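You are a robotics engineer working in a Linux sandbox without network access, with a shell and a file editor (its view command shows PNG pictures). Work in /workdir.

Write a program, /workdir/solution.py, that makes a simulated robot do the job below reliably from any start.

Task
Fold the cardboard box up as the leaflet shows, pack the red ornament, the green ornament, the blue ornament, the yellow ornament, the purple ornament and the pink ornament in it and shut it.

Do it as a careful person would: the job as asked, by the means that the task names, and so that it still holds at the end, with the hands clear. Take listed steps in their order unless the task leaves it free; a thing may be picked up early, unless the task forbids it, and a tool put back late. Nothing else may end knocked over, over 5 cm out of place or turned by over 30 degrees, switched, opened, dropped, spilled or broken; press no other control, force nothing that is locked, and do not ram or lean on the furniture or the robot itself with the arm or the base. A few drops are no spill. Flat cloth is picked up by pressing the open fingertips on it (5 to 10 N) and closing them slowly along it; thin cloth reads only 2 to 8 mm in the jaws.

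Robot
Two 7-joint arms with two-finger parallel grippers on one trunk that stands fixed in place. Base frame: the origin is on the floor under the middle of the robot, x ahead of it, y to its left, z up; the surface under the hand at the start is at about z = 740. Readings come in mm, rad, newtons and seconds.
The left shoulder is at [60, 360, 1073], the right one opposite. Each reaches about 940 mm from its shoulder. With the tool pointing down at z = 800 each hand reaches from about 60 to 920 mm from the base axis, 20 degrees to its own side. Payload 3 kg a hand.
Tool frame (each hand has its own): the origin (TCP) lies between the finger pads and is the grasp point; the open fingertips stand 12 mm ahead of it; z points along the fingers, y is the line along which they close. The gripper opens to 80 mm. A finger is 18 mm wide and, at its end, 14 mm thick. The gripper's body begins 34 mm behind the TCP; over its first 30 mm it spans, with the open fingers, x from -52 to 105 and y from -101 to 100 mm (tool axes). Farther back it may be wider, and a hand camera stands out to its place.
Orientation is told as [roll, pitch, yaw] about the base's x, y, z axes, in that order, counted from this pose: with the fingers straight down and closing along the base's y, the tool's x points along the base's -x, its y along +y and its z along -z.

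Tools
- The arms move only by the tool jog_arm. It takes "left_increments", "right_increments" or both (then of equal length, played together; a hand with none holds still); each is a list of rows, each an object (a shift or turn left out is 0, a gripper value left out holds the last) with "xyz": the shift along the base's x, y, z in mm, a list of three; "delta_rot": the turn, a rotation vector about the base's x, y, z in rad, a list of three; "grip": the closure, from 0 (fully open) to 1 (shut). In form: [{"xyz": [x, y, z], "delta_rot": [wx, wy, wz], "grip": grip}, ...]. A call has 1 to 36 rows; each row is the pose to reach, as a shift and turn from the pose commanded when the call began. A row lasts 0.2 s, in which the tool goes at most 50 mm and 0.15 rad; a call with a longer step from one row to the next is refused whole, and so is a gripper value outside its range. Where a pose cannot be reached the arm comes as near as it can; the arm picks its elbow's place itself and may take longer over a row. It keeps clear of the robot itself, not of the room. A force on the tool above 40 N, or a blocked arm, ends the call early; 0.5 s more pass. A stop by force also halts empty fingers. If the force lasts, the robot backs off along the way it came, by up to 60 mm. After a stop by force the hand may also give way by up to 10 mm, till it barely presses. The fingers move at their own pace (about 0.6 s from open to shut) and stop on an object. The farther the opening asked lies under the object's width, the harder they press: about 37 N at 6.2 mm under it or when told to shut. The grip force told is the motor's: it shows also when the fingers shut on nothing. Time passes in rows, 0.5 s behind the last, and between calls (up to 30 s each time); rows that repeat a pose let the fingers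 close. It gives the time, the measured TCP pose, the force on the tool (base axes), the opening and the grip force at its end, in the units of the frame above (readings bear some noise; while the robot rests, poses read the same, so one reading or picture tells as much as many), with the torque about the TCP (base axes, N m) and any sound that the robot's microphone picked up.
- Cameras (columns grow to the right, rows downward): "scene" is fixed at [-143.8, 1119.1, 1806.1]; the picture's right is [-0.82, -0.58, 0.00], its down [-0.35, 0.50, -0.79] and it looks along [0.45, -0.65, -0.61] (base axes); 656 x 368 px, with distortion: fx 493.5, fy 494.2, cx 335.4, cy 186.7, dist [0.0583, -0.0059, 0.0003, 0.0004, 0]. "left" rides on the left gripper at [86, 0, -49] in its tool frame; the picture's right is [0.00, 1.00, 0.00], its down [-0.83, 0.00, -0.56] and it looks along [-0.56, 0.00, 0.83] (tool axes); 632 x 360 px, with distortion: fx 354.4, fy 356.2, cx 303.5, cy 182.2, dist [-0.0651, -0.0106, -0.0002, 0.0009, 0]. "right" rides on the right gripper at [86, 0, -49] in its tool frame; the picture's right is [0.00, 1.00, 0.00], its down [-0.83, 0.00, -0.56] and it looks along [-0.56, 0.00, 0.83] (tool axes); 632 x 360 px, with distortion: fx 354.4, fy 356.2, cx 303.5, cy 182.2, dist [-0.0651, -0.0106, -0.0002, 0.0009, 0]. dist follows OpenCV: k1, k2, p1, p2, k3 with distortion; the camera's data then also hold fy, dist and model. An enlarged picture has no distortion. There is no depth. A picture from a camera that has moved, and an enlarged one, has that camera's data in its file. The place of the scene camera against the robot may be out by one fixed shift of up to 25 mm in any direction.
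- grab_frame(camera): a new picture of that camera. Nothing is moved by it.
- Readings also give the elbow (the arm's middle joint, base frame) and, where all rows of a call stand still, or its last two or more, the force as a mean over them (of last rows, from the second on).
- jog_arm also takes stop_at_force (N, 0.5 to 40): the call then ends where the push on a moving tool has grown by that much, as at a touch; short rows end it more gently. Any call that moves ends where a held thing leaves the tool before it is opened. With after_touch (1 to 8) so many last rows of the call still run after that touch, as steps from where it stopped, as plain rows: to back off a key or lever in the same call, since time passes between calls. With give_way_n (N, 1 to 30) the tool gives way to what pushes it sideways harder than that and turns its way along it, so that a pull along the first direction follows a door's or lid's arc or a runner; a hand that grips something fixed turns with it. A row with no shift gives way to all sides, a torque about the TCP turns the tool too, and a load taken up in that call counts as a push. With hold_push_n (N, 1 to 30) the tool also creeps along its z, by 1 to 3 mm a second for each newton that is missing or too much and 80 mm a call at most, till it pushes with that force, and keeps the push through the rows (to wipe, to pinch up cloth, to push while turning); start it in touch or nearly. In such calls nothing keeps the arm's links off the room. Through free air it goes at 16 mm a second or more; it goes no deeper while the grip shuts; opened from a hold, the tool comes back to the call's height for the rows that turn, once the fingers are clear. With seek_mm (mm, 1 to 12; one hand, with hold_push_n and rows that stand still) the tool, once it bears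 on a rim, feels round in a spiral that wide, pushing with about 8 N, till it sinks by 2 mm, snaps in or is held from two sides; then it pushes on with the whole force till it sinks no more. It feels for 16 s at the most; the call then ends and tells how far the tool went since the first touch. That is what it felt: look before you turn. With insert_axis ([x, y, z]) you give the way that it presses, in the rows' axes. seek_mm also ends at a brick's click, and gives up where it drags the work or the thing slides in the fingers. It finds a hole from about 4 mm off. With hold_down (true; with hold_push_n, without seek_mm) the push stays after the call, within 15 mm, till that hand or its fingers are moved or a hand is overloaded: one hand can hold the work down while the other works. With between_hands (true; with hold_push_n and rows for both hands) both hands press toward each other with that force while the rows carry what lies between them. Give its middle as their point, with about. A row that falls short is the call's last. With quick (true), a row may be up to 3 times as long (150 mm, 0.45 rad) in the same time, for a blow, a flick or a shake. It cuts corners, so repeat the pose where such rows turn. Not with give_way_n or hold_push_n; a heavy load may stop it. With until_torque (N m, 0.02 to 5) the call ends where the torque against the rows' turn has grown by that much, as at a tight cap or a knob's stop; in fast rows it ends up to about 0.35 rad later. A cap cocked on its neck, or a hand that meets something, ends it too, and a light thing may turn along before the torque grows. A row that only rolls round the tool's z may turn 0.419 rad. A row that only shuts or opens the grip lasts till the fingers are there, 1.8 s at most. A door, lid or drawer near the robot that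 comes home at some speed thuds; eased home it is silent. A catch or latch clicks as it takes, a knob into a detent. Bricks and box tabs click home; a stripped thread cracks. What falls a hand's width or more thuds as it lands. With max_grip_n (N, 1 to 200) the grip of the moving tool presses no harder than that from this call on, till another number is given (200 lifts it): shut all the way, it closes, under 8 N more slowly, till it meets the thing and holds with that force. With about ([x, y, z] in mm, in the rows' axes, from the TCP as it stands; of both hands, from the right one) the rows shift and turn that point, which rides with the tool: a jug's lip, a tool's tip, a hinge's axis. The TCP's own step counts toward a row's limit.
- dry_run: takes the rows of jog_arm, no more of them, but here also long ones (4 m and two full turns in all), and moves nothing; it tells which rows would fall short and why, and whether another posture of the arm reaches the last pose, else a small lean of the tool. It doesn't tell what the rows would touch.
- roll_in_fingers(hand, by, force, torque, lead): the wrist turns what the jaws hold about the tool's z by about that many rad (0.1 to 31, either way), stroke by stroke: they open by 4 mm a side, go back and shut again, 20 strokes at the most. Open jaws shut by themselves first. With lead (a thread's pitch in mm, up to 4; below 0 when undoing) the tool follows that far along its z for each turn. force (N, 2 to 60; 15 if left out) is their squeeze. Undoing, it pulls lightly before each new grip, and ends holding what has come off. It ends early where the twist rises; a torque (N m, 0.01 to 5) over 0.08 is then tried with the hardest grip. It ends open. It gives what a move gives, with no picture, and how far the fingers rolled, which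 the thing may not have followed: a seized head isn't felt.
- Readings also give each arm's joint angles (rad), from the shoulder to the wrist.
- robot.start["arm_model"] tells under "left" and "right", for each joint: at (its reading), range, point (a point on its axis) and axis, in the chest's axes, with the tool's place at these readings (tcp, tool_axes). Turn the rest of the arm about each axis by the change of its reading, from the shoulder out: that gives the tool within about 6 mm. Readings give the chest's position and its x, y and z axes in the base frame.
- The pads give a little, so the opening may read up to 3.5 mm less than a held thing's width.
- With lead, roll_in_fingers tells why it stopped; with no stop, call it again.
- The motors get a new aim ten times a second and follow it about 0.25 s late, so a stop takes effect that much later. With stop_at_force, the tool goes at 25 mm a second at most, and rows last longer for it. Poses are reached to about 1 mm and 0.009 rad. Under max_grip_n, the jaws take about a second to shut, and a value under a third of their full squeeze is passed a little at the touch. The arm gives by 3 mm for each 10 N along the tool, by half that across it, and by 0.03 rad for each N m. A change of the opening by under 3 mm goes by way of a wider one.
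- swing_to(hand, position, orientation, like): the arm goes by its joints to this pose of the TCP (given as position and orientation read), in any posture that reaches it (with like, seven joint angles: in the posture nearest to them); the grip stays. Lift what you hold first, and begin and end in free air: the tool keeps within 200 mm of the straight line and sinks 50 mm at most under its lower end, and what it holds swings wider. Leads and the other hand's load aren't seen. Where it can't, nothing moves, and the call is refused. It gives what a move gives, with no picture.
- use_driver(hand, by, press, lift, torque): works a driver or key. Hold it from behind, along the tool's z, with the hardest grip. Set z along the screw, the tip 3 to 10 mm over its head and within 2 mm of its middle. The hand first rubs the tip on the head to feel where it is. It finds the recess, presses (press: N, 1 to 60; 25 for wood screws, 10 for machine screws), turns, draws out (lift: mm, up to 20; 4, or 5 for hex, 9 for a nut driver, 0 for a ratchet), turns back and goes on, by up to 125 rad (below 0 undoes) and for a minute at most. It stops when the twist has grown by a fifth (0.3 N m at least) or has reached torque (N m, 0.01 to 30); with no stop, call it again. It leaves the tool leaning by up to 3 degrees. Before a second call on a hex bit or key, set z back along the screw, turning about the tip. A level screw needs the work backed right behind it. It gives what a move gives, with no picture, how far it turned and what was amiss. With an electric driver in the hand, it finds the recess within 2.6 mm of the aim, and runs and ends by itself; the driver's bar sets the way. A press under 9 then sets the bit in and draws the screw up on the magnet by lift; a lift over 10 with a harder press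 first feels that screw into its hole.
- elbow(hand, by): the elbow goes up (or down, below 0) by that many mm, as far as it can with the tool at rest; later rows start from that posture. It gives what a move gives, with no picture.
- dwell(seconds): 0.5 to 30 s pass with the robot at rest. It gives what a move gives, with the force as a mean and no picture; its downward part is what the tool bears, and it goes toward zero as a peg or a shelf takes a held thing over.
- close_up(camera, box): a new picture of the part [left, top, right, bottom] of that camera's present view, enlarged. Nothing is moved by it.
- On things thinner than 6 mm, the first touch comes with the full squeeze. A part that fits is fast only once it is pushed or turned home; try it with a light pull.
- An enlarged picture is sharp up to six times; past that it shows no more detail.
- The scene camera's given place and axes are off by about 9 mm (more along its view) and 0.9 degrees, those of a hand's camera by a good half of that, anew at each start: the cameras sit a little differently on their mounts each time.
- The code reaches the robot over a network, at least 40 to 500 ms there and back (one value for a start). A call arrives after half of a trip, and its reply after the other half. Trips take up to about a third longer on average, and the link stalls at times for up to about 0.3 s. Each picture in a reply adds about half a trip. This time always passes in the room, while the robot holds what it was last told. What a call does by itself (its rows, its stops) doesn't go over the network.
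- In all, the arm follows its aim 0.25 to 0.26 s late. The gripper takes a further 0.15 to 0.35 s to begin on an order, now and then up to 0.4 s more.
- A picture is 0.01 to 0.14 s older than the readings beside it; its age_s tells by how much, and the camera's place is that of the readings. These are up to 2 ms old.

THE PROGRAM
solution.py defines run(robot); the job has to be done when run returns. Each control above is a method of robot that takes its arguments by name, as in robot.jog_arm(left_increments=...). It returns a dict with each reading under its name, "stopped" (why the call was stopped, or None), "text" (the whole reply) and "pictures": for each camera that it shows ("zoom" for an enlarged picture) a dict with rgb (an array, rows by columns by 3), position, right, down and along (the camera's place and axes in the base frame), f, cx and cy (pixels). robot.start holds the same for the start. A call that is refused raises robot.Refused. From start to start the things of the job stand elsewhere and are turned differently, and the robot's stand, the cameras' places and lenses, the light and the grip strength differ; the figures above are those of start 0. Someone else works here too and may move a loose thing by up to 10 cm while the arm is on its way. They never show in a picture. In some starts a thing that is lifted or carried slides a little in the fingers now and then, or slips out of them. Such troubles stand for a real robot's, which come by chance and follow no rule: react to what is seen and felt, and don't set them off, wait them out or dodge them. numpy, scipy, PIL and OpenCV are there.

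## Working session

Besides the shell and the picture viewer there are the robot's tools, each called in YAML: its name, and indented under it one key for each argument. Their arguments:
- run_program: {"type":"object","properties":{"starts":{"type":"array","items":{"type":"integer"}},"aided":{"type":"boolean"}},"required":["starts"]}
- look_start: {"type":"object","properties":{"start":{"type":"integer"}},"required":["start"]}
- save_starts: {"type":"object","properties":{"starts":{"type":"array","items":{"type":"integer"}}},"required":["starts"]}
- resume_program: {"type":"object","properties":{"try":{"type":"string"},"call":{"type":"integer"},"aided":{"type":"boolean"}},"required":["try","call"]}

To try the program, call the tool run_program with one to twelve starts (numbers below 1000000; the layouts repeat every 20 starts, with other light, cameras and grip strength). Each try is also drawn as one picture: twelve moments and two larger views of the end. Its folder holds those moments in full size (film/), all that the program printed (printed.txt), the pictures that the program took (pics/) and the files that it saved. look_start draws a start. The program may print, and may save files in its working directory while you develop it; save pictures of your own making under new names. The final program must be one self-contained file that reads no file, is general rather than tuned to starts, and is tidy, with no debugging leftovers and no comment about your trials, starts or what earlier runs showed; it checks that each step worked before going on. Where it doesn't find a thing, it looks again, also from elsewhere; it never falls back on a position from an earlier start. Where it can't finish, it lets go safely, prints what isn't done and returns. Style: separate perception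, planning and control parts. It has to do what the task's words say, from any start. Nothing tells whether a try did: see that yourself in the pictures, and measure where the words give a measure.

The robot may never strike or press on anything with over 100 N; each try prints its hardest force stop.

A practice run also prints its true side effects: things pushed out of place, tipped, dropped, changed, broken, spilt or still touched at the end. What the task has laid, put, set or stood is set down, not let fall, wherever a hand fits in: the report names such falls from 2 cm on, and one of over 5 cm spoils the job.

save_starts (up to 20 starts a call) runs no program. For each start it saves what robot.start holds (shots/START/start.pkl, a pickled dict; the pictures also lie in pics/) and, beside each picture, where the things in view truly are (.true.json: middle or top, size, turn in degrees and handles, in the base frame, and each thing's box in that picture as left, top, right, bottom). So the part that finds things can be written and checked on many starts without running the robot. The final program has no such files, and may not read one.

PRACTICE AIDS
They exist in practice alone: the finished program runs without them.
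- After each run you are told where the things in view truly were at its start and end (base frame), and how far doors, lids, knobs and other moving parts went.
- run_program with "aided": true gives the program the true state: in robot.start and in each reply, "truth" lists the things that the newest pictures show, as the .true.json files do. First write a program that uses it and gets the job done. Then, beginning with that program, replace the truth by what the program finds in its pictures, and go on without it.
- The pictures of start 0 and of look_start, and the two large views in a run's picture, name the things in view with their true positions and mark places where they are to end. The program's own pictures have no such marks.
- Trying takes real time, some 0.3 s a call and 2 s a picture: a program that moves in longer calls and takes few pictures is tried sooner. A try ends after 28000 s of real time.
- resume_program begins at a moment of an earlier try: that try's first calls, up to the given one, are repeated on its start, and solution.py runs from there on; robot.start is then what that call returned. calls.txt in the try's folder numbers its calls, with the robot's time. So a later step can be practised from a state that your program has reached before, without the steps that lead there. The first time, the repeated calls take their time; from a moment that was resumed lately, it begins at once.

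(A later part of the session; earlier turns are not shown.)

```bash
cd /workdir; cat src/30_planning.py
```

```text
# ======================================================================================
# Planning: hand paths in the box frame.  They are laid out for the left hand; mirrored()
# gives the right hand's.
# ======================================================================================

MIRROR = np.diag([1.0, -1.0, 1.0])


def mirrored(hand, path):
    if hand == 'left':
        return list(path)
    return [Pose(MIRROR @ p.position, MIRROR @ p.axes @ MIRROR, p.opening) for p in path]


def across(path):
    """The right hand's path that puts its fingers where the left hand's would be."""
    return mirrored('right', [pose._replace(axes=pose.axes * (-1, -1, 1)) for pose in path])


def upright(yaw=-90.0, lean=0.0, pitch=0.0):
    """Tool axes with the fingers down; the wrist leans to the left and pitches to the front."""
    return turn(V, -pitch) @ turn(U, -lean) @ turn(W, yaw) @ TOOL_DOWN


def touching(at, axes, opening, point=(0, 0, 0)):
    """The pose that brings a point of the tool to a place."""
    return Pose(vec(*at) - axes @ vec(*point), axes, opening)


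def shifted(pose, u=0.0, v=0.0, w=0.0, opening=None):
    return Pose(pose.position + vec(u, v, w), pose.axes, pose.opening if opening is None else opening)


def descent(pose):
    """The way down to a pose, slow enough at its end to touch softly."""
    return [shifted(pose, w=w) for w in (30, 14, 9, 6, 4.8, 3.6, 2.4, 1.2, 0)]


# ---- Looking

def watch_pose(u=20.0, v=125.0, w=235.0):
    """Above and beside the box, with the hand camera looking across it."""
    return Pose(vec(u, v, w), upright(), OPEN)


def low_pass_pose():
    """From here a hand can reach across under the other arm."""
    return Pose(vec(-110, 100, 110), upright(), SHUT)


def lid_watch_pose():
    """High enough to show the raised lid clear of the fingers."""
    return watch_pose(55, 85, 300)


def survey_pose(eye, aim):
    """Puts the hand camera at the eye, looking ahead and down at the aim's u."""
    pitch = math.degrees(math.atan2(aim - eye[0], eye[2])) - CAMERA_SLANT
    return touching(eye, upright(0, 0, pitch), OPEN, CAMERA_PLACE)


# ---- Where to work

LEFT_REACHES_EAR = 448.0                        # nearer than this x, the left arm would fold up too far


def working_x(near, far, box):
    """Where the box has room on the table as far as it is folded, and is well within both arms' reach."""
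    front = 90 if box.folds['inner wall'] > 45 else 170
    back = 277 if box.folds['back wall'] < 30 else 232
    return min(max(495, near + front), far - back)


def lane_middle(y, right, left):
    """The y that leaves the fingers room on both sides of the blank."""
    margin = min(160, (left - right) / 2)
    return min(max(y, right + margin), left - margin)


def slide_frames(start, goal):
    """Squares the box up in its lane, then moves it along."""
    squared = Frame(start.origin[0], goal.origin[1], goal.angle)
    frames = []
    for a, b in ((start, squared), (squared, goal)):
        count = math.ceil(max(np.linalg.norm(b.origin - a.origin) / 8, abs(b.angle - a.angle) / 2.5))
        frames += [a.towards(b, (k + 1) / count) for k in range(count)]
    return frames


# ---- Holding

# Open fingertips that press the card down, out of the other hand's way; jaws across the double front wall.
GRASPS = {'base': Pose(vec(88, 58, 16), upright(lean=8), OPEN), 'lid': Pose(vec(215, 0, 16), upright(0), OPEN),
          'middle': Pose(vec(0, -20, 18), upright(lean=14), OPEN),
          'corner': Pose(vec(-66, 58, 27), upright(), SHUT), 'wall': Pose(vec(-66, 25, 27), upright(), SHUT)}


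def tipped(pose, angle):
    """The pose that goes along when the box is tipped up about its front edge."""
    tip, edge = turn(V, -angle), vec(-70, 0, 0)
    return Pose(edge + tip @ (pose.position - edge), tip @ pose.axes, pose.opening)


# ---- The sides

SQUEEZE = 2.5                                   # the arms give by about this much when they push on a side


def side_pose(v, w, lean=0.0):
    return touching((0, v, w), upright(lean=lean), 48, (-HALF_FINGER, 0, TIP))


def drag_pose():
    """Fingertips that bear lightly on the flat side."""
    return side_pose(106, 0.4, -8)


def side_lift_paths(angle):
    """The way to the edge of a low side; up with the edge, on which the finger pushes; half way back and off it."""
    def lifted(to):
        return side_pose(HALF_WIDTH + SIDE_HEIGHT * cos(to) - 1, SIDE_HEIGHT * (sin(to) - sin(angle)) - 0.3, -8)

    landing = side_pose(129.5, -0.5, -8)
    come = [shifted(landing, w=90)] + descent(landing) + [blend(landing, lifted(angle), k / 4) for k in (1, 2, 3, 4)]
    leave = [lifted(to) for to in np.linspace(55, 35, 5)] + [shifted(lifted(32), v=v) for v in (2, 5, 9, 14, 25)]
    return come, [lifted(angle)] * 4 + [lifted(to) for to in np.arange(angle + 2, 62, 2.5)], leave


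def side_push(angle):
    """The fingertip on the outer face of the side, 7 mm from its edge.  Up to upright it squeezes a little."""
    if angle < 90:
        return side_pose(HALF_WIDTH + SIDE_HEIGHT * cos(angle) + PLY * sin(angle) - SQUEEZE,
                         max(1, PLY + SIDE_HEIGHT * sin(angle) - 7), -8 * cos(angle))
    radius = SIDE_HEIGHT - 7
    return side_pose(HALF_WIDTH + radius * cos(angle) + PLY * sin(angle), PLY + radius * sin(angle) - PLY * cos(angle))


def side_approach(pose):
    """Comes down beside a side and moves in on it."""
    return [shifted(pose, v=10, w=w) for w in (70, 45, 25, 10, 4, 0)] + [shifted(pose, v=v) for v in (7, 5, 3, 1.5, 0)]


def side_stop(angle):
    """Where a finger keeps the blank from sliding: at the edge of a low side, at the foot of a high one."""
    return side_push(angle - 2) if angle < 50 else side_pose(HALF_WIDTH + PLY - SQUEEZE, 5, -12)


def side_raise_path(angle):
    start = min(angle, 85) - 2
    return [side_push(a) for a in (*np.linspace(start, 89, math.ceil((89 - start) / 7) + 1), *range(96, 129, 8))]


def side_leave_paths(stop):
    """The pusher's and the stop's way off the sides."""
    back = [side_push(a) for a in np.linspace(150, 65, 7)]
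    return back + [side_pose(106, 70)], [stop] * len(back) + [shifted(stop, v=10), shifted(stop, v=10, w=60)]


def side_nudge_paths():
    """Sets a side upright again that its front ear has dragged outward."""
    def at(v, w):
        return touching((-45, v, w), upright(), SHUT, (-HALF_FINGER, 0, TIP))

    return [at(108, 60), at(108, 22), at(98, 22), at(90, 22), at(86.5, 22)], [at(100, 22), at(100, 70)]


# ---- The ears

def ear_push(end, angle, w=13.0):
    """Shut fingers on the outer face of the front (end -1) or back (end 1) ear."""
    if angle < 0:
        at, face = vec(end * 96, 89.4 - 47 * sin(angle), w), 1
    else:
        if angle <= 90:
            radius, face = np.interp(angle, [0, 30, 55, 90], [32, 36, 42, 38.6]), 1
        else:
            radius, face = np.interp(angle, [90, 110, 160], [20.6, 19.5, 28]), -1
        at = (vec(end * EAR_HINGE, 88, w) + radius * vec(end * cos(angle), -sin(angle), 0)
              + PLY * vec(end * sin(angle), cos(angle), 0))
    away = vec(end * max(sin(angle), 0), max(cos(angle), 0), 0)
    axes = Rotation.from_rotvec(np.cross(W, away) * math.radians(10)).as_matrix() @ upright()
    return touching(at, axes, SHUT, (-HALF_FINGER * face, -end * FINGER, TIP))


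def ear_paths(end):
    """Folds the ear far in, so that it springs back square; then the way off it."""
    come = [shifted(ear_push(end, -45), u=-end * u, w=w) for u, w in ((60, 60), (45, 20), (25, 5), (0, 0))]
    over = [ear_push(end, a) for a in (-30, -15, *np.linspace(0, 160, 15))]
    return come + over, [ear_push(end, a) for a in np.linspace(145, 75, 4)] + [ear_push(end, 75, 55)]


# ---- The front wall and the inner wall that is rolled over it

LATCH_OPENING = 28.0
STRIP_V = 45.0                                  # off the middle, to leave the other hand room on the wall


def strip_pose(u, w, pitch, opening=44.0, outside=False):
    """The tip of the rear finger, by its outer face or its pad, at the front strip."""
    point = (0, opening / 2 + FINGER * outside, TIP)
    return touching((u, STRIP_V, w), upright(pitch=pitch), opening, point)


def strip_edge(angle, radius, pitch=-3.0):
    return strip_pose(-HALF_LENGTH - radius * cos(angle), radius * sin(angle), pitch, outside=True)


def strip_face(wall, bend, radius, pitch=30.0, outside=False):
    """On the outer face of the inner wall, which is bent so far from the front wall."""
    top = min(max(bend - 11, bend / 2), 85)
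    point = (vec(-HALF_LENGTH, 0, PLY) + WALL_HEIGHT * heading(180 - wall) + WALL_TOP * heading(180 - wall - top)
             + radius * heading(180 - wall - bend) + PLY * heading(270 - wall - bend))
    return strip_pose(point[0], point[2], pitch, outside=outside)


def strip_leave_path():
    return [strip_pose(-135, 72, 0, outside=True), strip_pose(-170, 72, 0, outside=True)]


def wall_roll_path():
    """Goes under the lifted strip, pushes it upright and bends the inner wall over the ears."""
    return ([strip_pose(-165, w, 2, outside=True) for w in (132, 72, 35, 20, 12)]
            + [strip_edge(a, 78, a / 2) for a in range(8, 61, 6)]
            + [strip_face(*at, outside=True) for at in ((65, 10, 32), (75, 10, 32), *[(84, 10, 32)] * 3, (90, 18, 32),
                                                        *[(91, 30, 32)] * 2, (91, 45, 34), *[(91, 58, 38)] * 2)]
            + [strip_face(*at) for at in ((91, 64, 29), (91, 68, 30), (91, 68, 30), (88, 76, 30), (88, 84, 30),
                                          *[(88, 92, 30)] * 2, (88, 98, 30), *[(88, 104, 30)] * 2,
                                          (88, 113, 30, 27), (88, 122, 30, 23))])


def curled_roll_path(wall):
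    """For a strip that has curled up: the front finger sets the wall upright, then the rear one comes down."""
    def behind(wall, radius=30.0, pitch=38.0, opening=70.0):
        at = vec(8 - radius / 6 - HALF_LENGTH, STRIP_V, PLY) + radius * heading(180 - wall) + PLY * heading(270 - wall)
        return touching(at, upright(pitch=pitch), opening, (0, -opening / 2, TIP))

    first = shifted(behind(max(wall, 45)), u=-13)
    return ([shifted(first, u=-25, w=90), shifted(first, u=-25, w=32), first]
            + [behind(a) for a in np.linspace(max(wall, 45), 90, 6)]
            + [behind(90, *at) for at in ((30, 38, 61), (30, 38, 52), (30, 38, 44), (25, 34, 44), (19, 30, 40),
                                          (16, 27, 34), (15, 23, LATCH_OPENING)) for _ in range(2)])


def inner_wall_path():
    """With the front pad behind the front wall, the rear fingertip swings the inner wall down to the floor."""
    return ([strip_face(88, 122, 30, 23)._replace(opening=LATCH_OPENING)] * 2
            + [strip_pose(*at, LATCH_OPENING) for at in ((-44, 21, 11), (-43.5, 17.5, 0), (-43.5, 17.5, 0))])


def latch_paths(w):
    """The fingertip low on the inner wall; then jaws that shut slightly upward, so that the tabs slide over the floor."""
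    return [strip_pose(-47.5, w, -8, LATCH_OPENING)], [latch_pose(-62, w + 0.5, -8)]


def latch_pose(u=-66.0, w=13.0, pitch=0.0, opening=SHUT):
    return strip_pose(u, w, pitch, opening)


def wall_top_press(w):
    """A fingertip on the far end of the wall's top."""
    return touching((-64, 72, w), upright(lean=8, pitch=-10), SHUT, (HALF_FINGER, FINGER / 2, TIP))


# ---- The back wall, the wings and the flap

# The opening and the jaws' shift as they shut on a panel that leans on the outer one.
CLOSING_IN = ((OPEN, 30), (OPEN, 30), (48, 20), (20, 6), (SHUT, 0))


def lid_point(wall, lid, along, inward=0.0):
    """A point of the lid's middle line for these angles of the back wall and the lid."""
    return (vec(HALF_LENGTH, 0, PLY) + WALL_HEIGHT * heading(wall)
            + along * heading(wall + lid) + inward * heading(wall + lid + 90))


def wing_lift(wall, lid, lean=25.0, tip=0.0):
    """Slanted fingers under the edge of the flat wing, with the box tipped so far."""
    at = tipped(Pose(lid_point(wall, lid, 90, -PLY) + 113 * V, TOOL_DOWN, SHUT), tip).position
    return touching(at, upright(lean=lean), SHUT, (-HALF_FINGER, -FINGER, -TIP))


def back_wall_paths():
    """The holder tips the box, the lifter reaches under the lid; pairs of their paths, then the lifter's own two."""
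    held, under = GRASPS['wall'], wing_lift(0, 0, tip=16)
    tipping = [held, tipped(held, 16)], [shifted(under, v=35, w=30), shifted(under, v=35, w=-14)]
    reach = [shifted(under, v=v, w=-14) for v in (24, 12, 0)] + [shifted(under, w=-7), under, under]
    tips, walls = np.linspace(14, 0, 6), np.linspace(5, 35, 6)
    lowering = ([tipped(held, tip) for tip in [16] * len(reach) + list(tips)],
                reach + [wing_lift(a, min(0.6 * a, 9), tip=tip) for tip, a in zip(tips, walls)])
    up = [wing_lift(a, 9, np.interp(a, [35, 60], [25, 35])) for a in range(42, 91, 7)] + [wing_lift(91, 14, 35)]
    off = shifted(wing_lift(42, 0), v=40)
    down = [wing_lift(*at, 35) for at in ((80, 8), (70, 5), (60, 2), (50, 0), (42, 0))] + [off, shifted(off, w=70)]
    return tipping, lowering, up, down


def wing_grip(wall, lid, wing, opening, radius=22.0, inward=0.0, facing=None):
    """Jaws on the wing, coming slantwise from its front end."""
    angle = wall + lid if facing is None else facing
    along = heading(angle)
    out = V * cos(wing) + heading(angle + 90) * sin(wing)
    z, x = -along * cos(35) - out * sin(35), out * cos(35) - along * sin(35)
    at = lid_point(wall, lid, 98, inward) + LID_HALF_WIDTH * V + radius * out
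    return Pose(at, np.stack([x, np.cross(z, x), z], 1), opening)


def wing_paths(wall, lid, top=100.0):
    """Grips the wing; folds it; lets it spring back in the jaws and leaves it."""
    rest = 0.52 * top
    grip = ([wing_grip(wall, lid, 0, OPEN, radius, 10, 65) for radius in (75, 22)]
            + [wing_grip(65, 5, 0, opening, 22, inward) for opening, inward in CLOSING_IN])
    fold = [wing_grip(65, 5, a, SHUT) for a in np.linspace(7, top, 14)]
    leave = ([wing_grip(back, 5, a, SHUT) for back, a in zip(np.linspace(62, 46, 6), np.linspace(top - 8, rest, 6))]
             + [wing_grip(46, 5, rest, 20)] * 3 + [wing_grip(46, 5, rest, 20, 70)])
    return grip, fold, leave


def flap_grip(wall, flap, opening, radius=19.0, inward=0.0, v=52.0):
    """Jaws on the flap, coming from its free edge."""
    angle = wall + 5 + flap
    at = lid_point(wall, 5, LID_LENGTH) + radius * heading(angle) + inward * heading(angle + 90) + v * V
    return Pose(at, upright(pitch=angle - 90), opening)


def flap_paths(wall, lid, top=105.0):
    """Grips the flap; folds it; lets it spring back in the jaws and leaves it."""
    rest, start = 0.52 * top, wall + lid - 4
    grip = ([flap_grip(start, 60 - start, OPEN, 75, 8, 75), flap_grip(start, 60 - start, OPEN, 19, 8),
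             flap_grip(55, 7, OPEN, 19, 25)] + [flap_grip(62, 0, opening, 19, inward) for opening, inward in CLOSING_IN])
    fold = [flap_grip(np.interp(a, [0, 40, top], [62, 60, 40]), a, SHUT) for a in np.linspace(7, top, 15)]
    leave = ([flap_grip(44, a, SHUT) for a in np.linspace(top - 8, rest, 6)]
             + [flap_grip(44, rest, 20)] * 3 + [flap_grip(44, rest, 20, 70)])
    return grip, fold, leave


# ---- Packing.  These poses are the right hand's own, not mirrored.

FLOOR = 2 * PLY
PICK_OPENING, PUT_OPENING = 60.0, 45.5
CARRY_HEIGHT, LOW_HEIGHT = 67.0, 49.0           # of the TCP, to take an ornament just over the walls; over the others
GATE = 150.0                                    # this far to the side the hand is clear of the box
FLAT = 25.0                                     # an ornament that is tilted more is laid down anew before it is packed
YAWS = range(-75, 91, 15)                       # less than half a turn in all, so that the wrist never winds up
PACKING_ROOM = vec((-30, -55), (38, 55))        # for the ornaments' middles, clear of the flap and the wings

# u, v and the hand's yaw, in an order that leaves the fingers room beside each ornament.
SLOTS = ((1, -9, -20), (38, 19, 30), (38, -38, -35), (8, 55, 88), (-30, 27, -5), (-11, -55, 66))

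# From where the right hand looks for ornaments: beside the box, over it, then farther afield.
SEARCH_PLACES = ((0, 300), (0, 40), (0, 170), (0, 100), (-150, 200), (150, 300), (0, 430), (-150, 60))
FALL_PLACES = np.mgrid[-200:200:6.0, -420:90:6.0, 18:19].reshape(3, -1).T


def in_box(ornament):
    return abs(ornament.middle[0]) < HALF_LENGTH and abs(ornament.middle[1]) < HALF_WIDTH


def well_packed(ornament):
    """Whether it lies in the box where the wings, the flap and the lid can pass it."""
    u, v, _ = ornament.middle
    return (in_box(ornament) and u > PACKING_ROOM[0, 0] - 4 and abs(v) < PACKING_ROOM[1, 1] + 4
            and ornament.tilt() < FLAT and ornament.top() < WALL_HEIGHT)


def ornament_grip(ornament, yaw, opening):
    """Jaws round the ornament, with their tips a little below its middle."""
    return Pose(ornament.middle + (TIP - 1 - 3 * sin(ornament.tilt())) * W, upright(yaw), opening)


def at_height(pose, w):
    return shifted(pose, w=w - pose.position[2])


def inspection_poses(spot):
    """Over the spot, with the camera on three sides of it."""
    places = {yaw: vec(*spot[:2], 165) + 40 * upright(yaw)[:, 0] for yaw in (95, 20, -60)}
    return [Pose(vec(u, min(v, 70), w), upright(yaw), OPEN) for yaw, (u, v, w) in places.items()]


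def carry_path(start, end, height=CARRY_HEIGHT):
    """From one grip's place to above another's: no higher than need be, and clear of the raised lid."""
    outer = max(start.position[1], end.position[1], key=abs)
    gate = Pose(vec(0, np.clip(outer, -GATE, GATE), height), end.axes, start.opening)
    low = height - CARRY_HEIGHT + LOW_HEIGHT
    if abs(start.position[1]) > GATE + 20 and start.position[2] < low - 15:
        way = [at_height(start, low), at_height(gate, low)._replace(axes=start.axes)]
    else:
        way = [at_height(start, height)]
    return way + [gate, at_height(end, height)._replace(opening=start.opening)]


def approach_path(start, grip):
    """To above the grip's place, clear of the raised lid."""
    gate = carry_path(start._replace(opening=grip.opening), grip, max(start.position[2], CARRY_HEIGHT + 20))[-2]
    above = at_height(grip, max(CARRY_HEIGHT + 6, grip.position[2] + 45))
    return [gate, above] if abs(start.position[1]) < GATE - 20 else [above]


def obstacles(box, ornaments):
    """Points on the card and on the rims of those ornaments, in the box frame."""
    card = box.frame.to_local(box.locate(CARD_PANEL, CARD_POINT))
    return np.concatenate([card] + [rim for ornament in ornaments for rim in ornament.rims()])


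def pick_pose(box, ornament, others):
    """A grip across a level diameter of the ornament, clear of the box and of the others; None if there is none."""
    points = obstacles(box, others)

    def choice(yaw, opening, aside, along):
        centred = ornament_grip(ornament, yaw, 2 * ORNAMENT_RADIUS)
        pose = shifted(centred, *raised * centred.axes @ (aside, along, 0), opening)
        play = opening / 2 - ORNAMENT_RADIUS + raised * (4 - abs(along))        # the fingers slide off a raised rim
        askew = 40 * (pose.axes[:, 1] @ ornament.axis) ** 2
        room = min(clearance(pose, points), clearance(centred, points) + 1, play, 8) - askew
        return room - abs(yaw - 45) / 90 - math.hypot(aside, along) / 5, pose

    raised = sin(ornament.tilt())
    choices = product(YAWS, (PICK_OPENING, 52, 47), *[(0, -3, 3) if raised else (0,)] * 2)
    merit, pose = max((choice(*values) for values in choices), key=lambda found: found[0])
    return pose if merit > -1 else None


def drawing_move(ornament):
    """The shut fingertips on the ornament's top, and the shift that takes it away from the walls."""
    place = ornament.middle * (1, 1, 0)
    return Pose(place + (ornament.top() + TIP) * W, upright(45), SHUT), (-20 if in_box(ornament) else 20) * unit(place + 1e-6)


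def lay_down_pose(box, grip, ornament, others):
    """Where the tilted ornament in that grip, let go beside the box, tips over onto a face."""
    points = obstacles(box, others)
    choices = [upright(YAWS[0]) @ turn(V, lean) for lean in (0, 35)]
    axes, axis = max(((axes, axes @ grip.axes.T @ ornament.axis) for axes in choices), key=lambda pair: abs(pair[1][2]))

    def choice(u, v):
        laid = Ornament(vec(u, v, half_height(axis) + 3), axis)
        pose = Pose(laid.middle + axes @ grip.axes.T @ (grip.position - ornament.middle), axes, PICK_OPENING)
        return min(clearance(pose, points), *[laid.gap(other) - 10 for other in others], 10) - math.hypot(u, v) / 100, pose

    return max((choice(u, v) for u, v in product(range(-80, 41, 10), range(-300, -139, 10))), key=lambda found: found[0])[1]


def put_pose(box, packed):
    """The grip and the place for the next ornament: near its slot, else wherever there is room, else on another one."""
    points = obstacles(box, packed)

    def room(u, v, yaw, level=FLOOR):
        ornament = Ornament(vec(u, v, level + ORNAMENT_HEIGHT / 2), W)
        gaps = [ornament.gap(other) for other in packed if other.top() > level + 6]
        pose = ornament_grip(ornament, yaw, PUT_OPENING)
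        return min(clearance(pose, points), *gaps, 4), pose, ornament.middle

    u, v, yaw = next((slot for slot in SLOTS if all(np.linalg.norm(slot[:2] - other.middle[:2]) > 15 for other in packed)))
    near = [(*np.clip((u + du, v + dv), *PACKING_ROOM), yaw + dyaw) for dyaw, du, dv in product((0, -8, 8), *[(0, -2, 2)] * 2)]
    anywhere = product(*np.linspace(*PACKING_ROOM, 12).T, YAWS)
    on_top = [(*np.clip(other.middle[:2], *PACKING_ROOM), yaw, FLOOR + ORNAMENT_HEIGHT) for other in packed for yaw in YAWS]
    for choices in (near, anywhere, on_top):
        spare, pose, place = max((room(*choice) for choice in choices), key=lambda found: round(found[0]))
        if spare >= 1.5:
            return pose, place
    raise Trouble('there is no room for it in the box')


# ---- Shutting the lid

def flap_point(wall, lid, direction, radius):
    """A point on the outer face of the flap, which points that way."""
    return lid_point(wall, lid, LID_LENGTH) + radius * heading(direction) + PLY * heading(direction - 90)


def lid_push(wall, lid, lean=0.0, pitch=0.0, v=35.0, radius=9.0):
    """The inner finger on the flap's root, where its push bears down on the box."""
    at = flap_point(wall, lid, min(wall + lid + 60, 180 + pitch), radius) + v * V
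    return touching(at, upright(-180, lean, pitch), OPEN, (-HALF_FINGER, OPEN / 2, TIP))


def lid_straddle(lid, v):
    """As lid_push, with the outer finger beside the left wing at v.  It sinks with the wing that it swings in."""
    lean, pitch, radius = (np.interp(lid, [38, 74], span) for span in ((26, 21), (0, 12), (9, 2)))
    lean -= np.interp(v, [80, 100], [0, 7])
    return lid_push(90, lid, lean, pitch, v - OPEN * cos(lean), radius)


def wing_push(lid, v):
    """Shut fingers beside the wing."""
    axes = upright(lean=20, pitch=np.interp(lid, [38, 74], [-20, 12]))
    return touching(lid_point(90, lid, 97, np.interp(v, [80, 100], [17, 12])) + v * V, axes, SHUT, (-HALF_FINGER, 0, TIP))


def front_stop():
    return touching((-HALF_LENGTH - PLY, 0, 25), upright(0, 0, 20), OPEN, (-HALF_FINGER, 0, TIP))


def back_stop():
    return touching((HALF_LENGTH + PLY, 0, 35), upright(-180, 0, -18), OPEN, (-HALF_FINGER, 0, TIP))


def flap_push(lid, flap, opening=30.0):
    """The front finger's pad on the flap, and the rear finger's tip just over the lid."""
    at = flap_point(90, lid, 90 + lid + flap, 16) + 10 * V
    return touching(at, upright(pitch=20), opening, (0, -opening / 2, TIP))


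def lid_press(lid):
    return touching(lid_point(90, lid, 116, -PLY), upright(0, 0, 12), OPEN, (HALF_FINGER, 0, TIP))


def lid_raise_paths(wall, lid):
    """The pusher's and the stop's way to the box; then the pusher's, which brings the lid half over."""
    come = ([shifted(lid_push(wall, lid), u=15, w=w) for w in (70, 30, 10, 0)],
            [shifted(front_stop(), u=-15, w=w) for w in (85, 30, 5)] + [shifted(front_stop(), u=-1)])
    stages = [(*at, 0) for at in zip(np.linspace(wall, 82, 7), np.linspace(0, 6, 7))]
    stages += [(88, 8, 0), (90, 13, 0), (90, 13, 0), (90, 19, 4), (90, 24, 8), (90, 29, 12), (90, 34, 16), (90, 38, 19)]
    return come, [lid_push(raised, np.clip(lid, bent, 38), lean) for raised, bent, lean in stages]


def stop_to_wing_path():
    return [shifted(front_stop(), u=-15), shifted(front_stop(), u=-40, w=35), Pose(vec(-110, 110, 110), upright(-45), SHUT),
            Pose(vec(-50, 150, 120), upright(), SHUT), wing_push(38, 112)]


def wings_in_paths():
    """Pairs of paths: both hands squeeze the wings; lower the lid by them; and let go."""
    def both(places):
        return [lid_straddle(*at) for at in places], [wing_push(*at) for at in places]

    squeeze = both([(38, v) for v in (104, 98, 92, 87, 83, 80, 78, 76, 76, 77)])
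    lower = both([(42, 77), (46, 77), (50, 77), (55, 78), (60, 79), (65, 80), (70, 80), (74, 80)])
    straddler, pusher = ([shifted(path[-1], v=v) for v in (4, 10, 10)] for path in lower)
    leave = (straddler + [shifted(straddler[-1], w=w) for w in (5, 10, 20, 30, 50)],
             pusher + [shifted(pusher[-1], v=v) for v in (5, 10, 20, 30, 35)])
    return squeeze, lower, leave


def flap_tuck_paths(lid):
    """The stop's and the pusher's way to the box; then the pusher's, which puts the flap behind the front wall."""
    first = flap_push(lid, 54)
    come = ([Pose(vec(100, 60, 150), back_stop().axes, OPEN), shifted(back_stop(), u=6, w=55), shifted(back_stop(), u=6),
             back_stop()],
            [Pose(vec(-120, 60, 150), first.axes, first.opening), shifted(first, u=-18, w=40), shifted(first, u=-16, w=12),
             shifted(first, u=-10, w=3)])
    bend = ([shifted(first, u=-5, w=1), first] + [flap_push(lid, a) for a in (65, 75, 85, 85)]
            + [shifted(flap_push(lid, 95), u=3)] + [shifted(flap_push(lid, 103), u=5)] * 3)
    last = flap_push(80.5, 103)
    lower = [shifted(flap_push(a, 103), u=5) for a in (*np.linspace(lid, 80.5, 5)[1:], 80.5)]
    return come, bend + lower + [shifted(last, u=-2), shifted(last, u=-10, w=3), shifted(last, u=-14, w=30)]


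def back_stop_leave_path():
    return [shifted(back_stop(), u=10), shifted(back_stop(), u=15, w=55), Pose(vec(100, 200, 180), upright(-120), OPEN)]


def lid_shut_paths():
    """Presses the lid home; then the way off it."""
    return ([shifted(lid_press(79), w=15)] + [lid_press(lid) for lid in (79, 82, 85, 88, 90, 91)],
            [shifted(lid_press(90), w=w) for w in (10, 60)])
```

```bash
cd /workdir; sed -n 1,260p src/60_job.py
```

```text
# ======================================================================================
# Control: the job, step by step
# ======================================================================================

SIDES = tuple(hand + ' side' for hand in HANDS)
EARS = {hand: (hand + ' front ear', hand + ' back ear') for hand in HANDS}
WINGS = tuple(hand + ' wing' for hand in HANDS)
LID_FOLDS = ('back wall', 'lid', *WINGS)
LIFTED = 17                                     # from this angle on a side can be pushed from beneath
CURLED = {'front wall': 50, 'wall top': 57, 'inner wall': 33}       # how the front strip springs back unless it is latched
LATCHED = {'front wall': 90, 'wall top': 81, 'inner wall': 99}
GRIPPED_FOLDS = (('right', 'right wing'), ('left', 'left wing'), ('left', 'flap'))     # and the hand that grips each


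class Folding(Bench):
    """The steps that fold the box up.  Each checks its outcome and raises Mishap if it is to be tried again."""

    def need(self, fold, low, high=360):
        if not low <= self.box.folds[fold] <= high:
            raise Mishap('the %s stands at %.0f degrees' % (fold, self.box.folds[fold]))

    def find_blank(self):
        """Finds the blank roughly from high up.  Returns it and the view."""
        for x, y in ((215, 140), (300, 40), (300, 240)):
            self.arms.move({'left': Frame(x, y, 0).path([survey_pose((0, 0, 460), 310)])}, rest=1)
            view = self.view('left')
            box = search_box([view], Box(Frame(500, y, 0)), 240, 44)
            box, found = fit_box([view], box, cameras=[self.cameras['left']], reaches=(14, 10, 7, 4))
            if found > WELL_FOUND:
                return box, view
        raise Mishap('the blank is not in sight')

    def survey(self):
        """Finds the blank, learns how the cameras sit and measures the free room round the blank."""
        box, *views = self.find_blank()
        for pose in (survey_pose((-110, 165, 400), 50), watch_pose()):
            self.move({hand: [pose] for hand in HANDS}, frame=Frame(*box.frame.origin[:2], 0))
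            views += [self.view(hand) for hand in HANDS]
        self.box, found = fit_box(views, box, cameras=list(self.cameras.values()))
        if found < WELL_FOUND or min(fit_box([view], self.box)[1] for view in views) < FOUND:
            raise Mishap('the blank is not where it was')
        near, far = free_length(views, self.box)
        right, left = free_width(views[1:3], self.box, working_x(near, far, self.box))
        self.room = near, far, lane_middle(self.box.frame.origin[1], right, left)

    def square_up(self):
        """Slides the flat blank to where both hands have room round it."""
        start, goal = self.box.frame, self.working_frame()
        if start.near(goal, 7, 4):
            return
        self.hover({hand: [shifted(drag_pose(), w=90)] for hand in HANDS})
        self.move({hand: descent(drag_pose()) for hand in HANDS})
        beyond = goal.moved(angle=0.3 * (goal.angle - start.angle))         # the card lags in a turn
        self.slide(dict.fromkeys(HANDS, drag_pose()), beyond, step=1.5)
        self.box = self.box.placed(goal)
        self.stand_by(*HANDS)
        self.look(HANDS)
        if not self.box.frame.near(goal, 7, 4):
            raise Mishap('the blank did not come along')

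    def lift_side(self, hand):
        """Bends that side up far enough for a fingertip to get under its edge."""
        side = hand + ' side'
        if self.box.folds[side] >= LIFTED:
            return
        self.hold(OTHER[hand], 'middle')
        come, lift, leave = side_lift_paths(max(self.box.folds[side], 0))
        self.move({hand: come})
        self.move({hand: lift}, hold_push_n=20, insert_axis=(-SIDE[hand] * self.box.frame.axes[:, 1]).tolist())
        self.move({hand: leave}, rest=0)
        self.release()
        self.stand_by(*HANDS)
        self.look(HANDS, {side: 27})
        self.need(side, LIFTED)

    def crease_side(self, hand):
        """Folds that side far over, with a firm but limited push, so that it springs back upright."""
        other = OTHER[hand]
        up, stop = side_raise_path(self.box.folds[hand + ' side']), side_stop(self.box.folds[other + ' side'])
        come = {hand: side_approach(up[0]), other: side_approach(stop)}
        self.hover({side: path[:1] for side, path in come.items()})
        self.move(come)
        self.move({hand: up, other: [stop]})
        angle, held = 128.0, 0
        for _ in range(14):
            angle = min(angle + np.clip((32 - np.linalg.norm(self.force(hand))) / 2, -2, 8), 167)
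            self.move({hand: [side_push(angle)], other: [stop]}, step=1.5, rest=3)
            held += angle > 164
            if held == 3:
                break
        self.move(dict(zip((hand, other), side_leave_paths(stop))), rest=0)
        self.stand_by(*HANDS)
        self.look(HANDS, {hand + ' side': 88, other + ' side': self.box.folds[other + ' side'], **dict.fromkeys(EARS[hand], -20)})
        self.need(hand + ' side', 85)

    def crease_sides(self):
        """The higher side goes first: a finger holds the better on the other's edge, the lower that is."""
        for hand in sorted(HANDS, key=lambda hand: -self.box.folds[hand + ' side']):
            if self.box.folds[hand + ' side'] < 85:
                self.crease_side(hand)

    def fold_ear(self, side, end):
        """Folds the front (end -1) or back (end 1) ear of that side in."""
        ear = '%s %s ear' % (side, 'front' if end < 0 else 'back')
        hand, grasp, laid_out = side, 'base' if end < 0 else 'corner', list
        if ear == 'left front ear' and self.box.frame.origin[0] < LEFT_REACHES_EAR:
            hand, grasp, laid_out = 'right', 'lid', across
        self.hold(OTHER[hand], grasp)
        if hand != side:
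            self.move({hand: [low_pass_pose()]}, rest=0)
        over, back = ear_paths(end)
        self.move({hand: laid_out(over)}, rest=22)
        self.move({hand: laid_out(back)}, rest=0)
        if end < 0:
            push, leave = side_nudge_paths()
            self.move({hand: laid_out(push)}, rest=6)
            self.move({hand: laid_out(leave)}, rest=0)
        self.stand_by(hand)
        self.look([hand], {ear: 92, side + ' side': 88})
        self.need(ear, 80)

    def lift_front(self):
        hand = 'right'
        self.hold('left', 'base')
        start = strip_pose(-157, -1, -3, outside=True)
        self.move({hand: [shifted(start, w=130), shifted(start, w=70)] + descent(start)})
        self.move({hand: [strip_pose(-147.5, -0.8, -3, outside=True)]}, step=3)
        radius = 78.5
        for low, high in ((0, 8), (8, 18), (18, 30), (30, 43), (43, 56)):
            self.move({hand: [strip_edge(a, radius) for a in np.linspace(low, high, 4)[1:]]}, rest=2)
            radius += np.clip((self.force(hand) @ heading(180 - high) - 4.8) * 0.45, -2, 2)
        self.move({hand: strip_leave_path()}, rest=0)
        self.stand_by(hand, pose=watch_pose(-70))
        self.look([hand], {'front wall': 20})
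        self.need('front wall', 10)

    def roll_front(self):
        folds = self.box.folds
        self.hold('left', 'base')
        curled = folds['wall top'] + folds['inner wall'] > 50
        self.move({'right': curled_roll_path(folds['front wall']) if curled else wall_roll_path()})
        self.box = self.box.folded(CURLED)
        self.release()
        self.move({'left': [watch_pose(60, 160, 150)]}, rest=0)
        self.arms.heard = ''
        self.clamp_inner_wall()
        self.press_tabs_home()
        self.stand_by(*HANDS)
        self.box = self.box.folded(LATCHED)
        self.look(HANDS)

    def clamp_inner_wall(self):
        """Shuts the jaws on both walls, which brings the tabs over their slots."""
        self.move({'right': inner_wall_path()}, rest=0)
        for w in (12.5, 10, 8, 8, 7):
            for path in latch_paths(w):
                self.move({'right': path}, step=4, rest=2)
            if self.pose('right').opening < 13:
                self.move({'right': [latch_pose(w=w, pitch=-3), latch_pose(w=w)]}, rest=2)
                return
        raise Mishap('the tabs are stuck on the floor')

    def press_tabs_home(self):
        """The jaws slide down and take the inner wall along; if that is not enough, the other hand presses on its top."""
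        def latched():
            return self.arms.heard.count('click') >= 2

        self.move({'right': [self.aim('right')]}, rest=3, max_grip_n=6)
        self.move({'right': [latch_pose(w=5)]}, step=2)
        for grip, push in ((6, 15), (14, 25), (4, 28)):
            if not latched():
                self.move({'right': [self.aim('right')]}, rest=3, max_grip_n=grip)
                self.move({'left': [wall_top_press(w) for w in (70, 54, 50)]})
                self.move({'left': [wall_top_press(30)]}, step=1.5, stop_at_force=push)
                self.move({'left': [wall_top_press(60)]}, rest=0)
        self.move({'right': [latch_pose(-46, 6, 0, 40)]}, max_grip_n=200)
        if not latched():
            raise Mishap('the tabs did not click home')

    def raise_back(self):
        self.hold('left', 'wall')
        tipping, lowering, up, down = back_wall_paths()
        self.move(dict(zip(HANDS, tipping)))
        self.move(dict(zip(HANDS, lowering)))
        self.move({'right': up}, rest=20)
        self.move({'right': down}, rest=0)
        self.stand_by('right', pose=lid_watch_pose())
        self.look(['right'], {'back wall': 44, 'lid': 3})
        self.need('back wall', 33)

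    def bend_by_grip(self, hand, fold):
        self.hold(OTHER[hand], 'corner')
        grip, bend, leave = (flap_paths if fold == 'flap' else wing_paths)(self.box.folds['back wall'], self.box.folds['lid'])
        self.move({hand: grip}, rest=3)
        if not 1.2 < self.pose(hand).opening < 6:
            raise Mishap('the fingers missed the %s' % fold)
        self.move({hand: bend}, rest=3)
        self.move({hand: leave}, rest=0)
        self.stand_by(hand, pose=lid_watch_pose())
        self.look([hand], {fold: 52, 'back wall': 44, 'lid': 1})
        self.need(fold, 38)


class Packing(Folding):
    """The steps that put the ornaments in, with the right hand while the left one watches."""

    def __init__(self, robot):
        super().__init__(robot)
        self.loose, self.packed = {}, {}        # the ornaments by colour: in the base frame; in the box frame
        self.handled = set()                    # the colours of those that may no longer lie face up

    def reach(self, path, **options):
        return self.move({'right': mirrored('right', path)}, **options)

    def here(self):
        return mirrored('right', [self.aim('right')])[0]

    # ---- Keeping track of the ornaments

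    def ornaments(self):
        """All whose places are known, in the box frame."""
        return {**{colour: ornament.to_local(self.box.frame) for colour, ornament in self.loose.items()}, **self.packed}

    def others(self, colour):
        return [ornament for other, ornament in self.ornaments().items() if other != colour]

    def forget(self, colour):
        self.loose.pop(colour, None)
        self.packed.pop(colour, None)

    def note(self, colour, ornament):
        self.forget(colour)
        if in_box(ornament.to_local(self.box.frame)):
            self.packed[colour] = ornament.to_local(self.box.frame)
        else:
            self.loose[colour] = ornament

    def note_faces(self, view):
        """Notes the ornaments that lie face up in the view, and returns their colours."""
        seen = find_ornaments(view, {colour: ornament.top() for colour, ornament in self.ornaments().items()})
        for colour, ornament in seen.items():
            self.note(colour, ornament)
        return list(seen)

    def inspect(self, colour, view):
        """If the view hints at the ornament, looks at it from three sides and notes how it lies."""
        def others():
            return [other.to_base(frame) for other in self.others(colour)]

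        frame, (near, far, _) = self.box.frame, self.room
        places = frame.to_base(FALL_PLACES)
        spot = spot_stray(view, colour, others(), places[(near < places[:, 0]) & (places[:, 0] < far)])
        if spot is None:
            return
        views = []
        for pose in inspection_poses(frame.to_local(spot)):
            self.reach([pose])
            views.append(self.view('right'))
```

```bash
cd /workdir; sed -n 261,520p src/60_job.py
```

```text
            self.note_faces(views[-1])
        ornament, found = fit_stray(views, colour, others(), self.box, spot)
        if found > 0.1 and not (colour in self.ornaments() and ornament.axis[2] > cos(12)):
            self.note(colour, ornament)

    def find(self, colour):
        for u, v in SEARCH_PLACES:
            if colour not in self.ornaments():
                with suppress(OutOfReach):
                    self.stand_by('right', pose=watch_pose(u, v, 200))
                    view = self.view('right')
                    self.note_faces(view)
                    if colour in self.handled:
                        self.inspect(colour, view)
        if colour not in self.ornaments():
            self.handled.add(colour)
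            raise Mishap('the %s ornament is not in sight' % colour)
        return self.ornaments()[colour]

    # ---- Handling them

    def carrying(self):
        return abs(self.pose('right').opening - 2 * ORNAMENT_RADIUS) < 6

    def pick(self, colour, grip):
        """Grips the ornament about so, and returns the pose in which it did."""
        ornament = self.ornaments()[colour]
        self.reach(approach_path(self.here(), grip))
        self.forget(colour)
        if ornament.face_up():
            self.note_faces(self.view('right'))
            seen = self.ornaments().get(colour)
            if seen is None or np.linalg.norm((seen.middle - ornament.middle)[:2]) > 15:
                raise Mishap('the %s ornament is not where it was' % colour)
            self.forget(colour)
            grip = shifted(grip, *(seen.middle - ornament.middle))
        self.handled.add(colour)
        by_the_box = abs(ornament.middle[1]) < GATE
        if not by_the_box:
            self.reach([shifted(grip, w=w) for w in (40, 30)])
        if self.reach([grip], step=4, stop_at_force=6) and self.reach([grip], step=2, stop_at_force=4):
            if by_the_box:
                self.draw_free(ornament)
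            raise Mishap('the fingers met something beside the %s ornament' % colour)
        grip = grip._replace(opening=SHUT)
        self.reach([grip], max_grip_n=20)
        if not self.carrying():
            raise Mishap('the fingers missed the %s ornament' % colour)
        return grip

    def draw_free(self, ornament):
        """Drags an ornament that lies too near a wall for the jaws."""
        top, way = drawing_move(ornament)
        self.reach([at_height(self.here(), CARRY_HEIGHT + 20), at_height(top, CARRY_HEIGHT + 20)], rest=4)
        if self.reach([shifted(top, w=10), shifted(top, w=-6)], step=3, stop_at_force=3):
            pressing = shifted(self.here(), w=-1.5)
            self.reach([pressing, shifted(pressing, *way)], step=4)
        self.reach([at_height(self.here(), CARRY_HEIGHT + 20)])

    def set_down(self, pose):
        """Lowers the ornament till it bears on something, and lets go there if that is low enough."""
        def height():
            return self.pose('right').position[2] - pose.position[2]

        for _ in range(2):
            if height() > 3 and self.carrying():
                path = [shifted(pose, w=w, opening=SHUT) for w in (height() - 1, 14, 6, 3, 1.8, 0.6, -0.6, -1.8, -3)
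                        if w < height()]
                self.reach(path, step=5, stop_at_force=4)
        if not self.carrying():
            raise Mishap('the ornament slipped out of the fingers')
        if height() > 12:
            raise Mishap('something is in the way, %.0f mm above the ornament\'s place' % height())
        free = self.here()._replace(opening=max(pose.opening, PUT_OPENING))
        self.reach([free])
        self.reach([shifted(free, w=12), at_height(free, CARRY_HEIGHT + 6)])

    def lay_flat(self, colour, grip):
        """Lays a tilted ornament down beside the box."""
        ornament, grip = self.ornaments()[colour], self.pick(colour, grip)
        pose = lay_down_pose(self.box, grip, ornament, self.others(colour))
        *way, above = carry_path(grip, pose._replace(axes=upright(YAWS[0])), CARRY_HEIGHT + 10)
        self.reach([*way, above, above._replace(axes=pose.axes)])
        self.set_down(pose)

    def put_in(self, colour, grip):
        """Carries the ornament to a free place in the box.  If it cannot be set down there, it is put back."""
        face_down = self.ornaments()[colour].axis[2] < 0
        grip = self.pick(colour, grip)
        try:
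            slot, place = put_pose(self.box, list(self.packed.values()))
            self.reach(carry_path(grip, slot))
            self.box = self.box.placed(self.check_place(HANDS))
            self.set_down(slot)
        except Trouble:
            if self.carrying() and self.here().opening == SHUT:
                self.reach(carry_path(self.here(), grip))
                self.set_down(grip)
            raise
        if face_down:
            self.packed[colour] = Ornament(place, -W)
        self.note_faces(self.view('right'))

    def pack(self, colour):
        if self.holder or not self.box.frame.near(self.working_frame(), 25, 8):
            self.leave_in_place()
        self.stand_by('left', pose=watch_pose(20, 180, 300))
        for _ in range(5):
            ornament = self.find(colour)
            if well_packed(ornament):
                return
            grip = pick_pose(self.box, ornament, self.others(colour))
            if grip is None:
                self.forget(colour)
                self.handled.add(colour)
                self.reach(approach_path(self.here(), drawing_move(ornament)[0]))
                self.draw_free(ornament)
                self.stand_by('right', pose=lid_watch_pose())
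                self.look(HANDS)
            elif ornament.tilt() > FLAT:
                self.lay_flat(colour, grip)
            else:
                self.put_in(colour, grip)
        raise Mishap('the %s ornament does not come to lie well in the box' % colour)

    def check_packing(self):
        """Looks into the box, and packs again what is no longer in its place."""
        self.stand_by('right', pose=watch_pose(0, 30, 200))
        self.look(HANDS)
        view = self.view('right')
        seen = self.note_faces(view)
        for colour, ornament in self.ornaments().items():
            if colour not in seen and not any(other.covers(ornament) for other in self.others(colour)):
                if ornament.face_up():
                    self.forget(colour)
                else:
                    self.inspect(colour, view)
        for colour in COLOURS:
            if colour not in self.packed or not well_packed(self.packed[colour]):
                self.pack(colour)


class Job(Packing):
    """The steps that shut the box, and the order of all steps."""

    def put_wings_in(self):
        self.leave_in_place(LID_FOLDS)
        for hand, fold in GRIPPED_FOLDS:
            if self.box.folds[fold] < 35:
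                self.bend_by_grip(hand, fold)
                return self.put_wings_in()
        come, over = lid_raise_paths(self.box.folds['back wall'], self.box.folds['lid'])
        self.hover({hand: path[:1] for hand, path in zip(HANDS, come)})
        self.move(dict(zip(HANDS, come)))
        self.move({'left': over})
        self.move({'right': stop_to_wing_path()})
        squeeze, lower, leave = (dict(zip(HANDS, paths)) for paths in wings_in_paths())
        self.move(squeeze)
        if self.move(lower, stop_at_force=15):
            raise Mishap('a wing did not go in')
        self.move(leave)
        self.stand_by(*HANDS)
        self.box = self.box.placed(self.box.frame.moved(u=5))
        self.look(HANDS, dict(zip(LID_FOLDS, (90, 73, 88, 88))))
        self.need('lid', 62)
        for wing in WINGS:
            self.need(wing, 82)

    def tuck_flap(self):
        come, tuck = flap_tuck_paths(self.box.folds['lid'])
        self.hover({hand: path[:1] for hand, path in zip(HANDS, come)})
        self.move(dict(zip(HANDS, come)))
        self.move({'right': tuck})
        self.move({'left': back_stop_leave_path()}, rest=0)
        self.stand_by(*HANDS)
        self.look(HANDS, {'lid': 80, 'flap': 96})
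        self.need('lid', 77)
        self.need('flap', 78)

    def shut_lid(self):
        press, leave = lid_shut_paths()
        self.hover({'right': [shifted(press[0], w=50)]})
        self.move({'right': press}, rest=10)
        self.move({'right': leave}, rest=0)
        self.stand_by(*HANDS)
        self.box = self.box.folded({'flap': 90})
        self.look(HANDS, {'lid': 90})
        self.need('lid', 85)

    def steps(self):
        """What each step does, the step, and the folds that may have changed if it goes wrong."""
        return [('find the blank', self.survey, None),
                ('square the blank up', self.square_up, ()),
                *[('lift the %s side' % hand, partial(self.lift_side, hand), SIDES) for hand in HANDS],
                ('fold the sides up', self.crease_sides, SIDES + EARS['left'] + EARS['right']),
                *[('fold the %s front ear in' % hand, partial(self.fold_ear, hand, -1), (hand + ' front ear',)) for hand in HANDS],
                ('lift the front wall', self.lift_front, ('front wall',)),
                ('roll the front wall over', self.roll_front, ('front wall', 'wall top')),
                *[('fold the %s back ear in' % hand, partial(self.fold_ear, hand, 1), (hand + ' back ear',)) for hand in HANDS],
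                ('raise the back wall', self.raise_back, ('back wall', 'lid')),
                *[('fold the ' + fold, partial(self.bend_by_grip, hand, fold), ('back wall', 'lid', fold)) for hand, fold in GRIPPED_FOLDS],
                *[('pack the %s ornament' % colour, partial(self.pack, colour), ()) for colour in COLOURS],
                ('check the packing', self.check_packing, ()),
                ('put the wings in', self.put_wings_in, LID_FOLDS),
                ('tuck the flap in', self.tuck_flap, ('lid', 'flap')),
                ('shut the lid', self.shut_lid, ('lid',))]

    def let_go(self):
        """Opens the jaws a little where they are, and draws both hands back."""
        for hand in HANDS:
            pose = self.aim(hand)._replace(opening=min(self.pose(hand).opening + 8, OPEN))
            if hand != self.holder and pose.position[2] < 220:
                with suppress(Mishap):
                    self.move({hand: [pose]}, max_grip_n=200)
                    self.move({hand: [shifted(pose, *-40 * pose.axes[:, 2])]}, rest=0)
        if self.holder:
            self.stand_by(OTHER[self.holder], pose=self.watching())
        self.release()
        self.stand_by(*HANDS, pose=self.watching())

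    def attempt(self, step, folds, tries=5):
        self.doubted = None
        for tried in range(1, tries + 1):
            try:
                if tried > 1 and folds is not None:
                    self.let_go()
                    self.look(HANDS, {fold: self.box.folds[fold] for fold in folds})
                return step()
            except Mishap as mishap:
                print('Try %d: %s.' % (tried, mishap))
        raise Trouble('it went wrong %d times' % tries)


def run(robot):
    job = Job(robot)
    steps = job.steps()
    for done, (task, step, folds) in enumerate(steps):
        try:
            job.attempt(step, folds)
        except (Trouble, robot.Refused) as trouble:
            print('Could not %s: %s.' % (task, trouble))
            print('Not done: %s.' % ', '.join(task for task, *_ in steps[done:]))
            with suppress(Trouble, robot.Refused):
                job.let_go()
            return
    print('The box is folded, packed and shut.')
```

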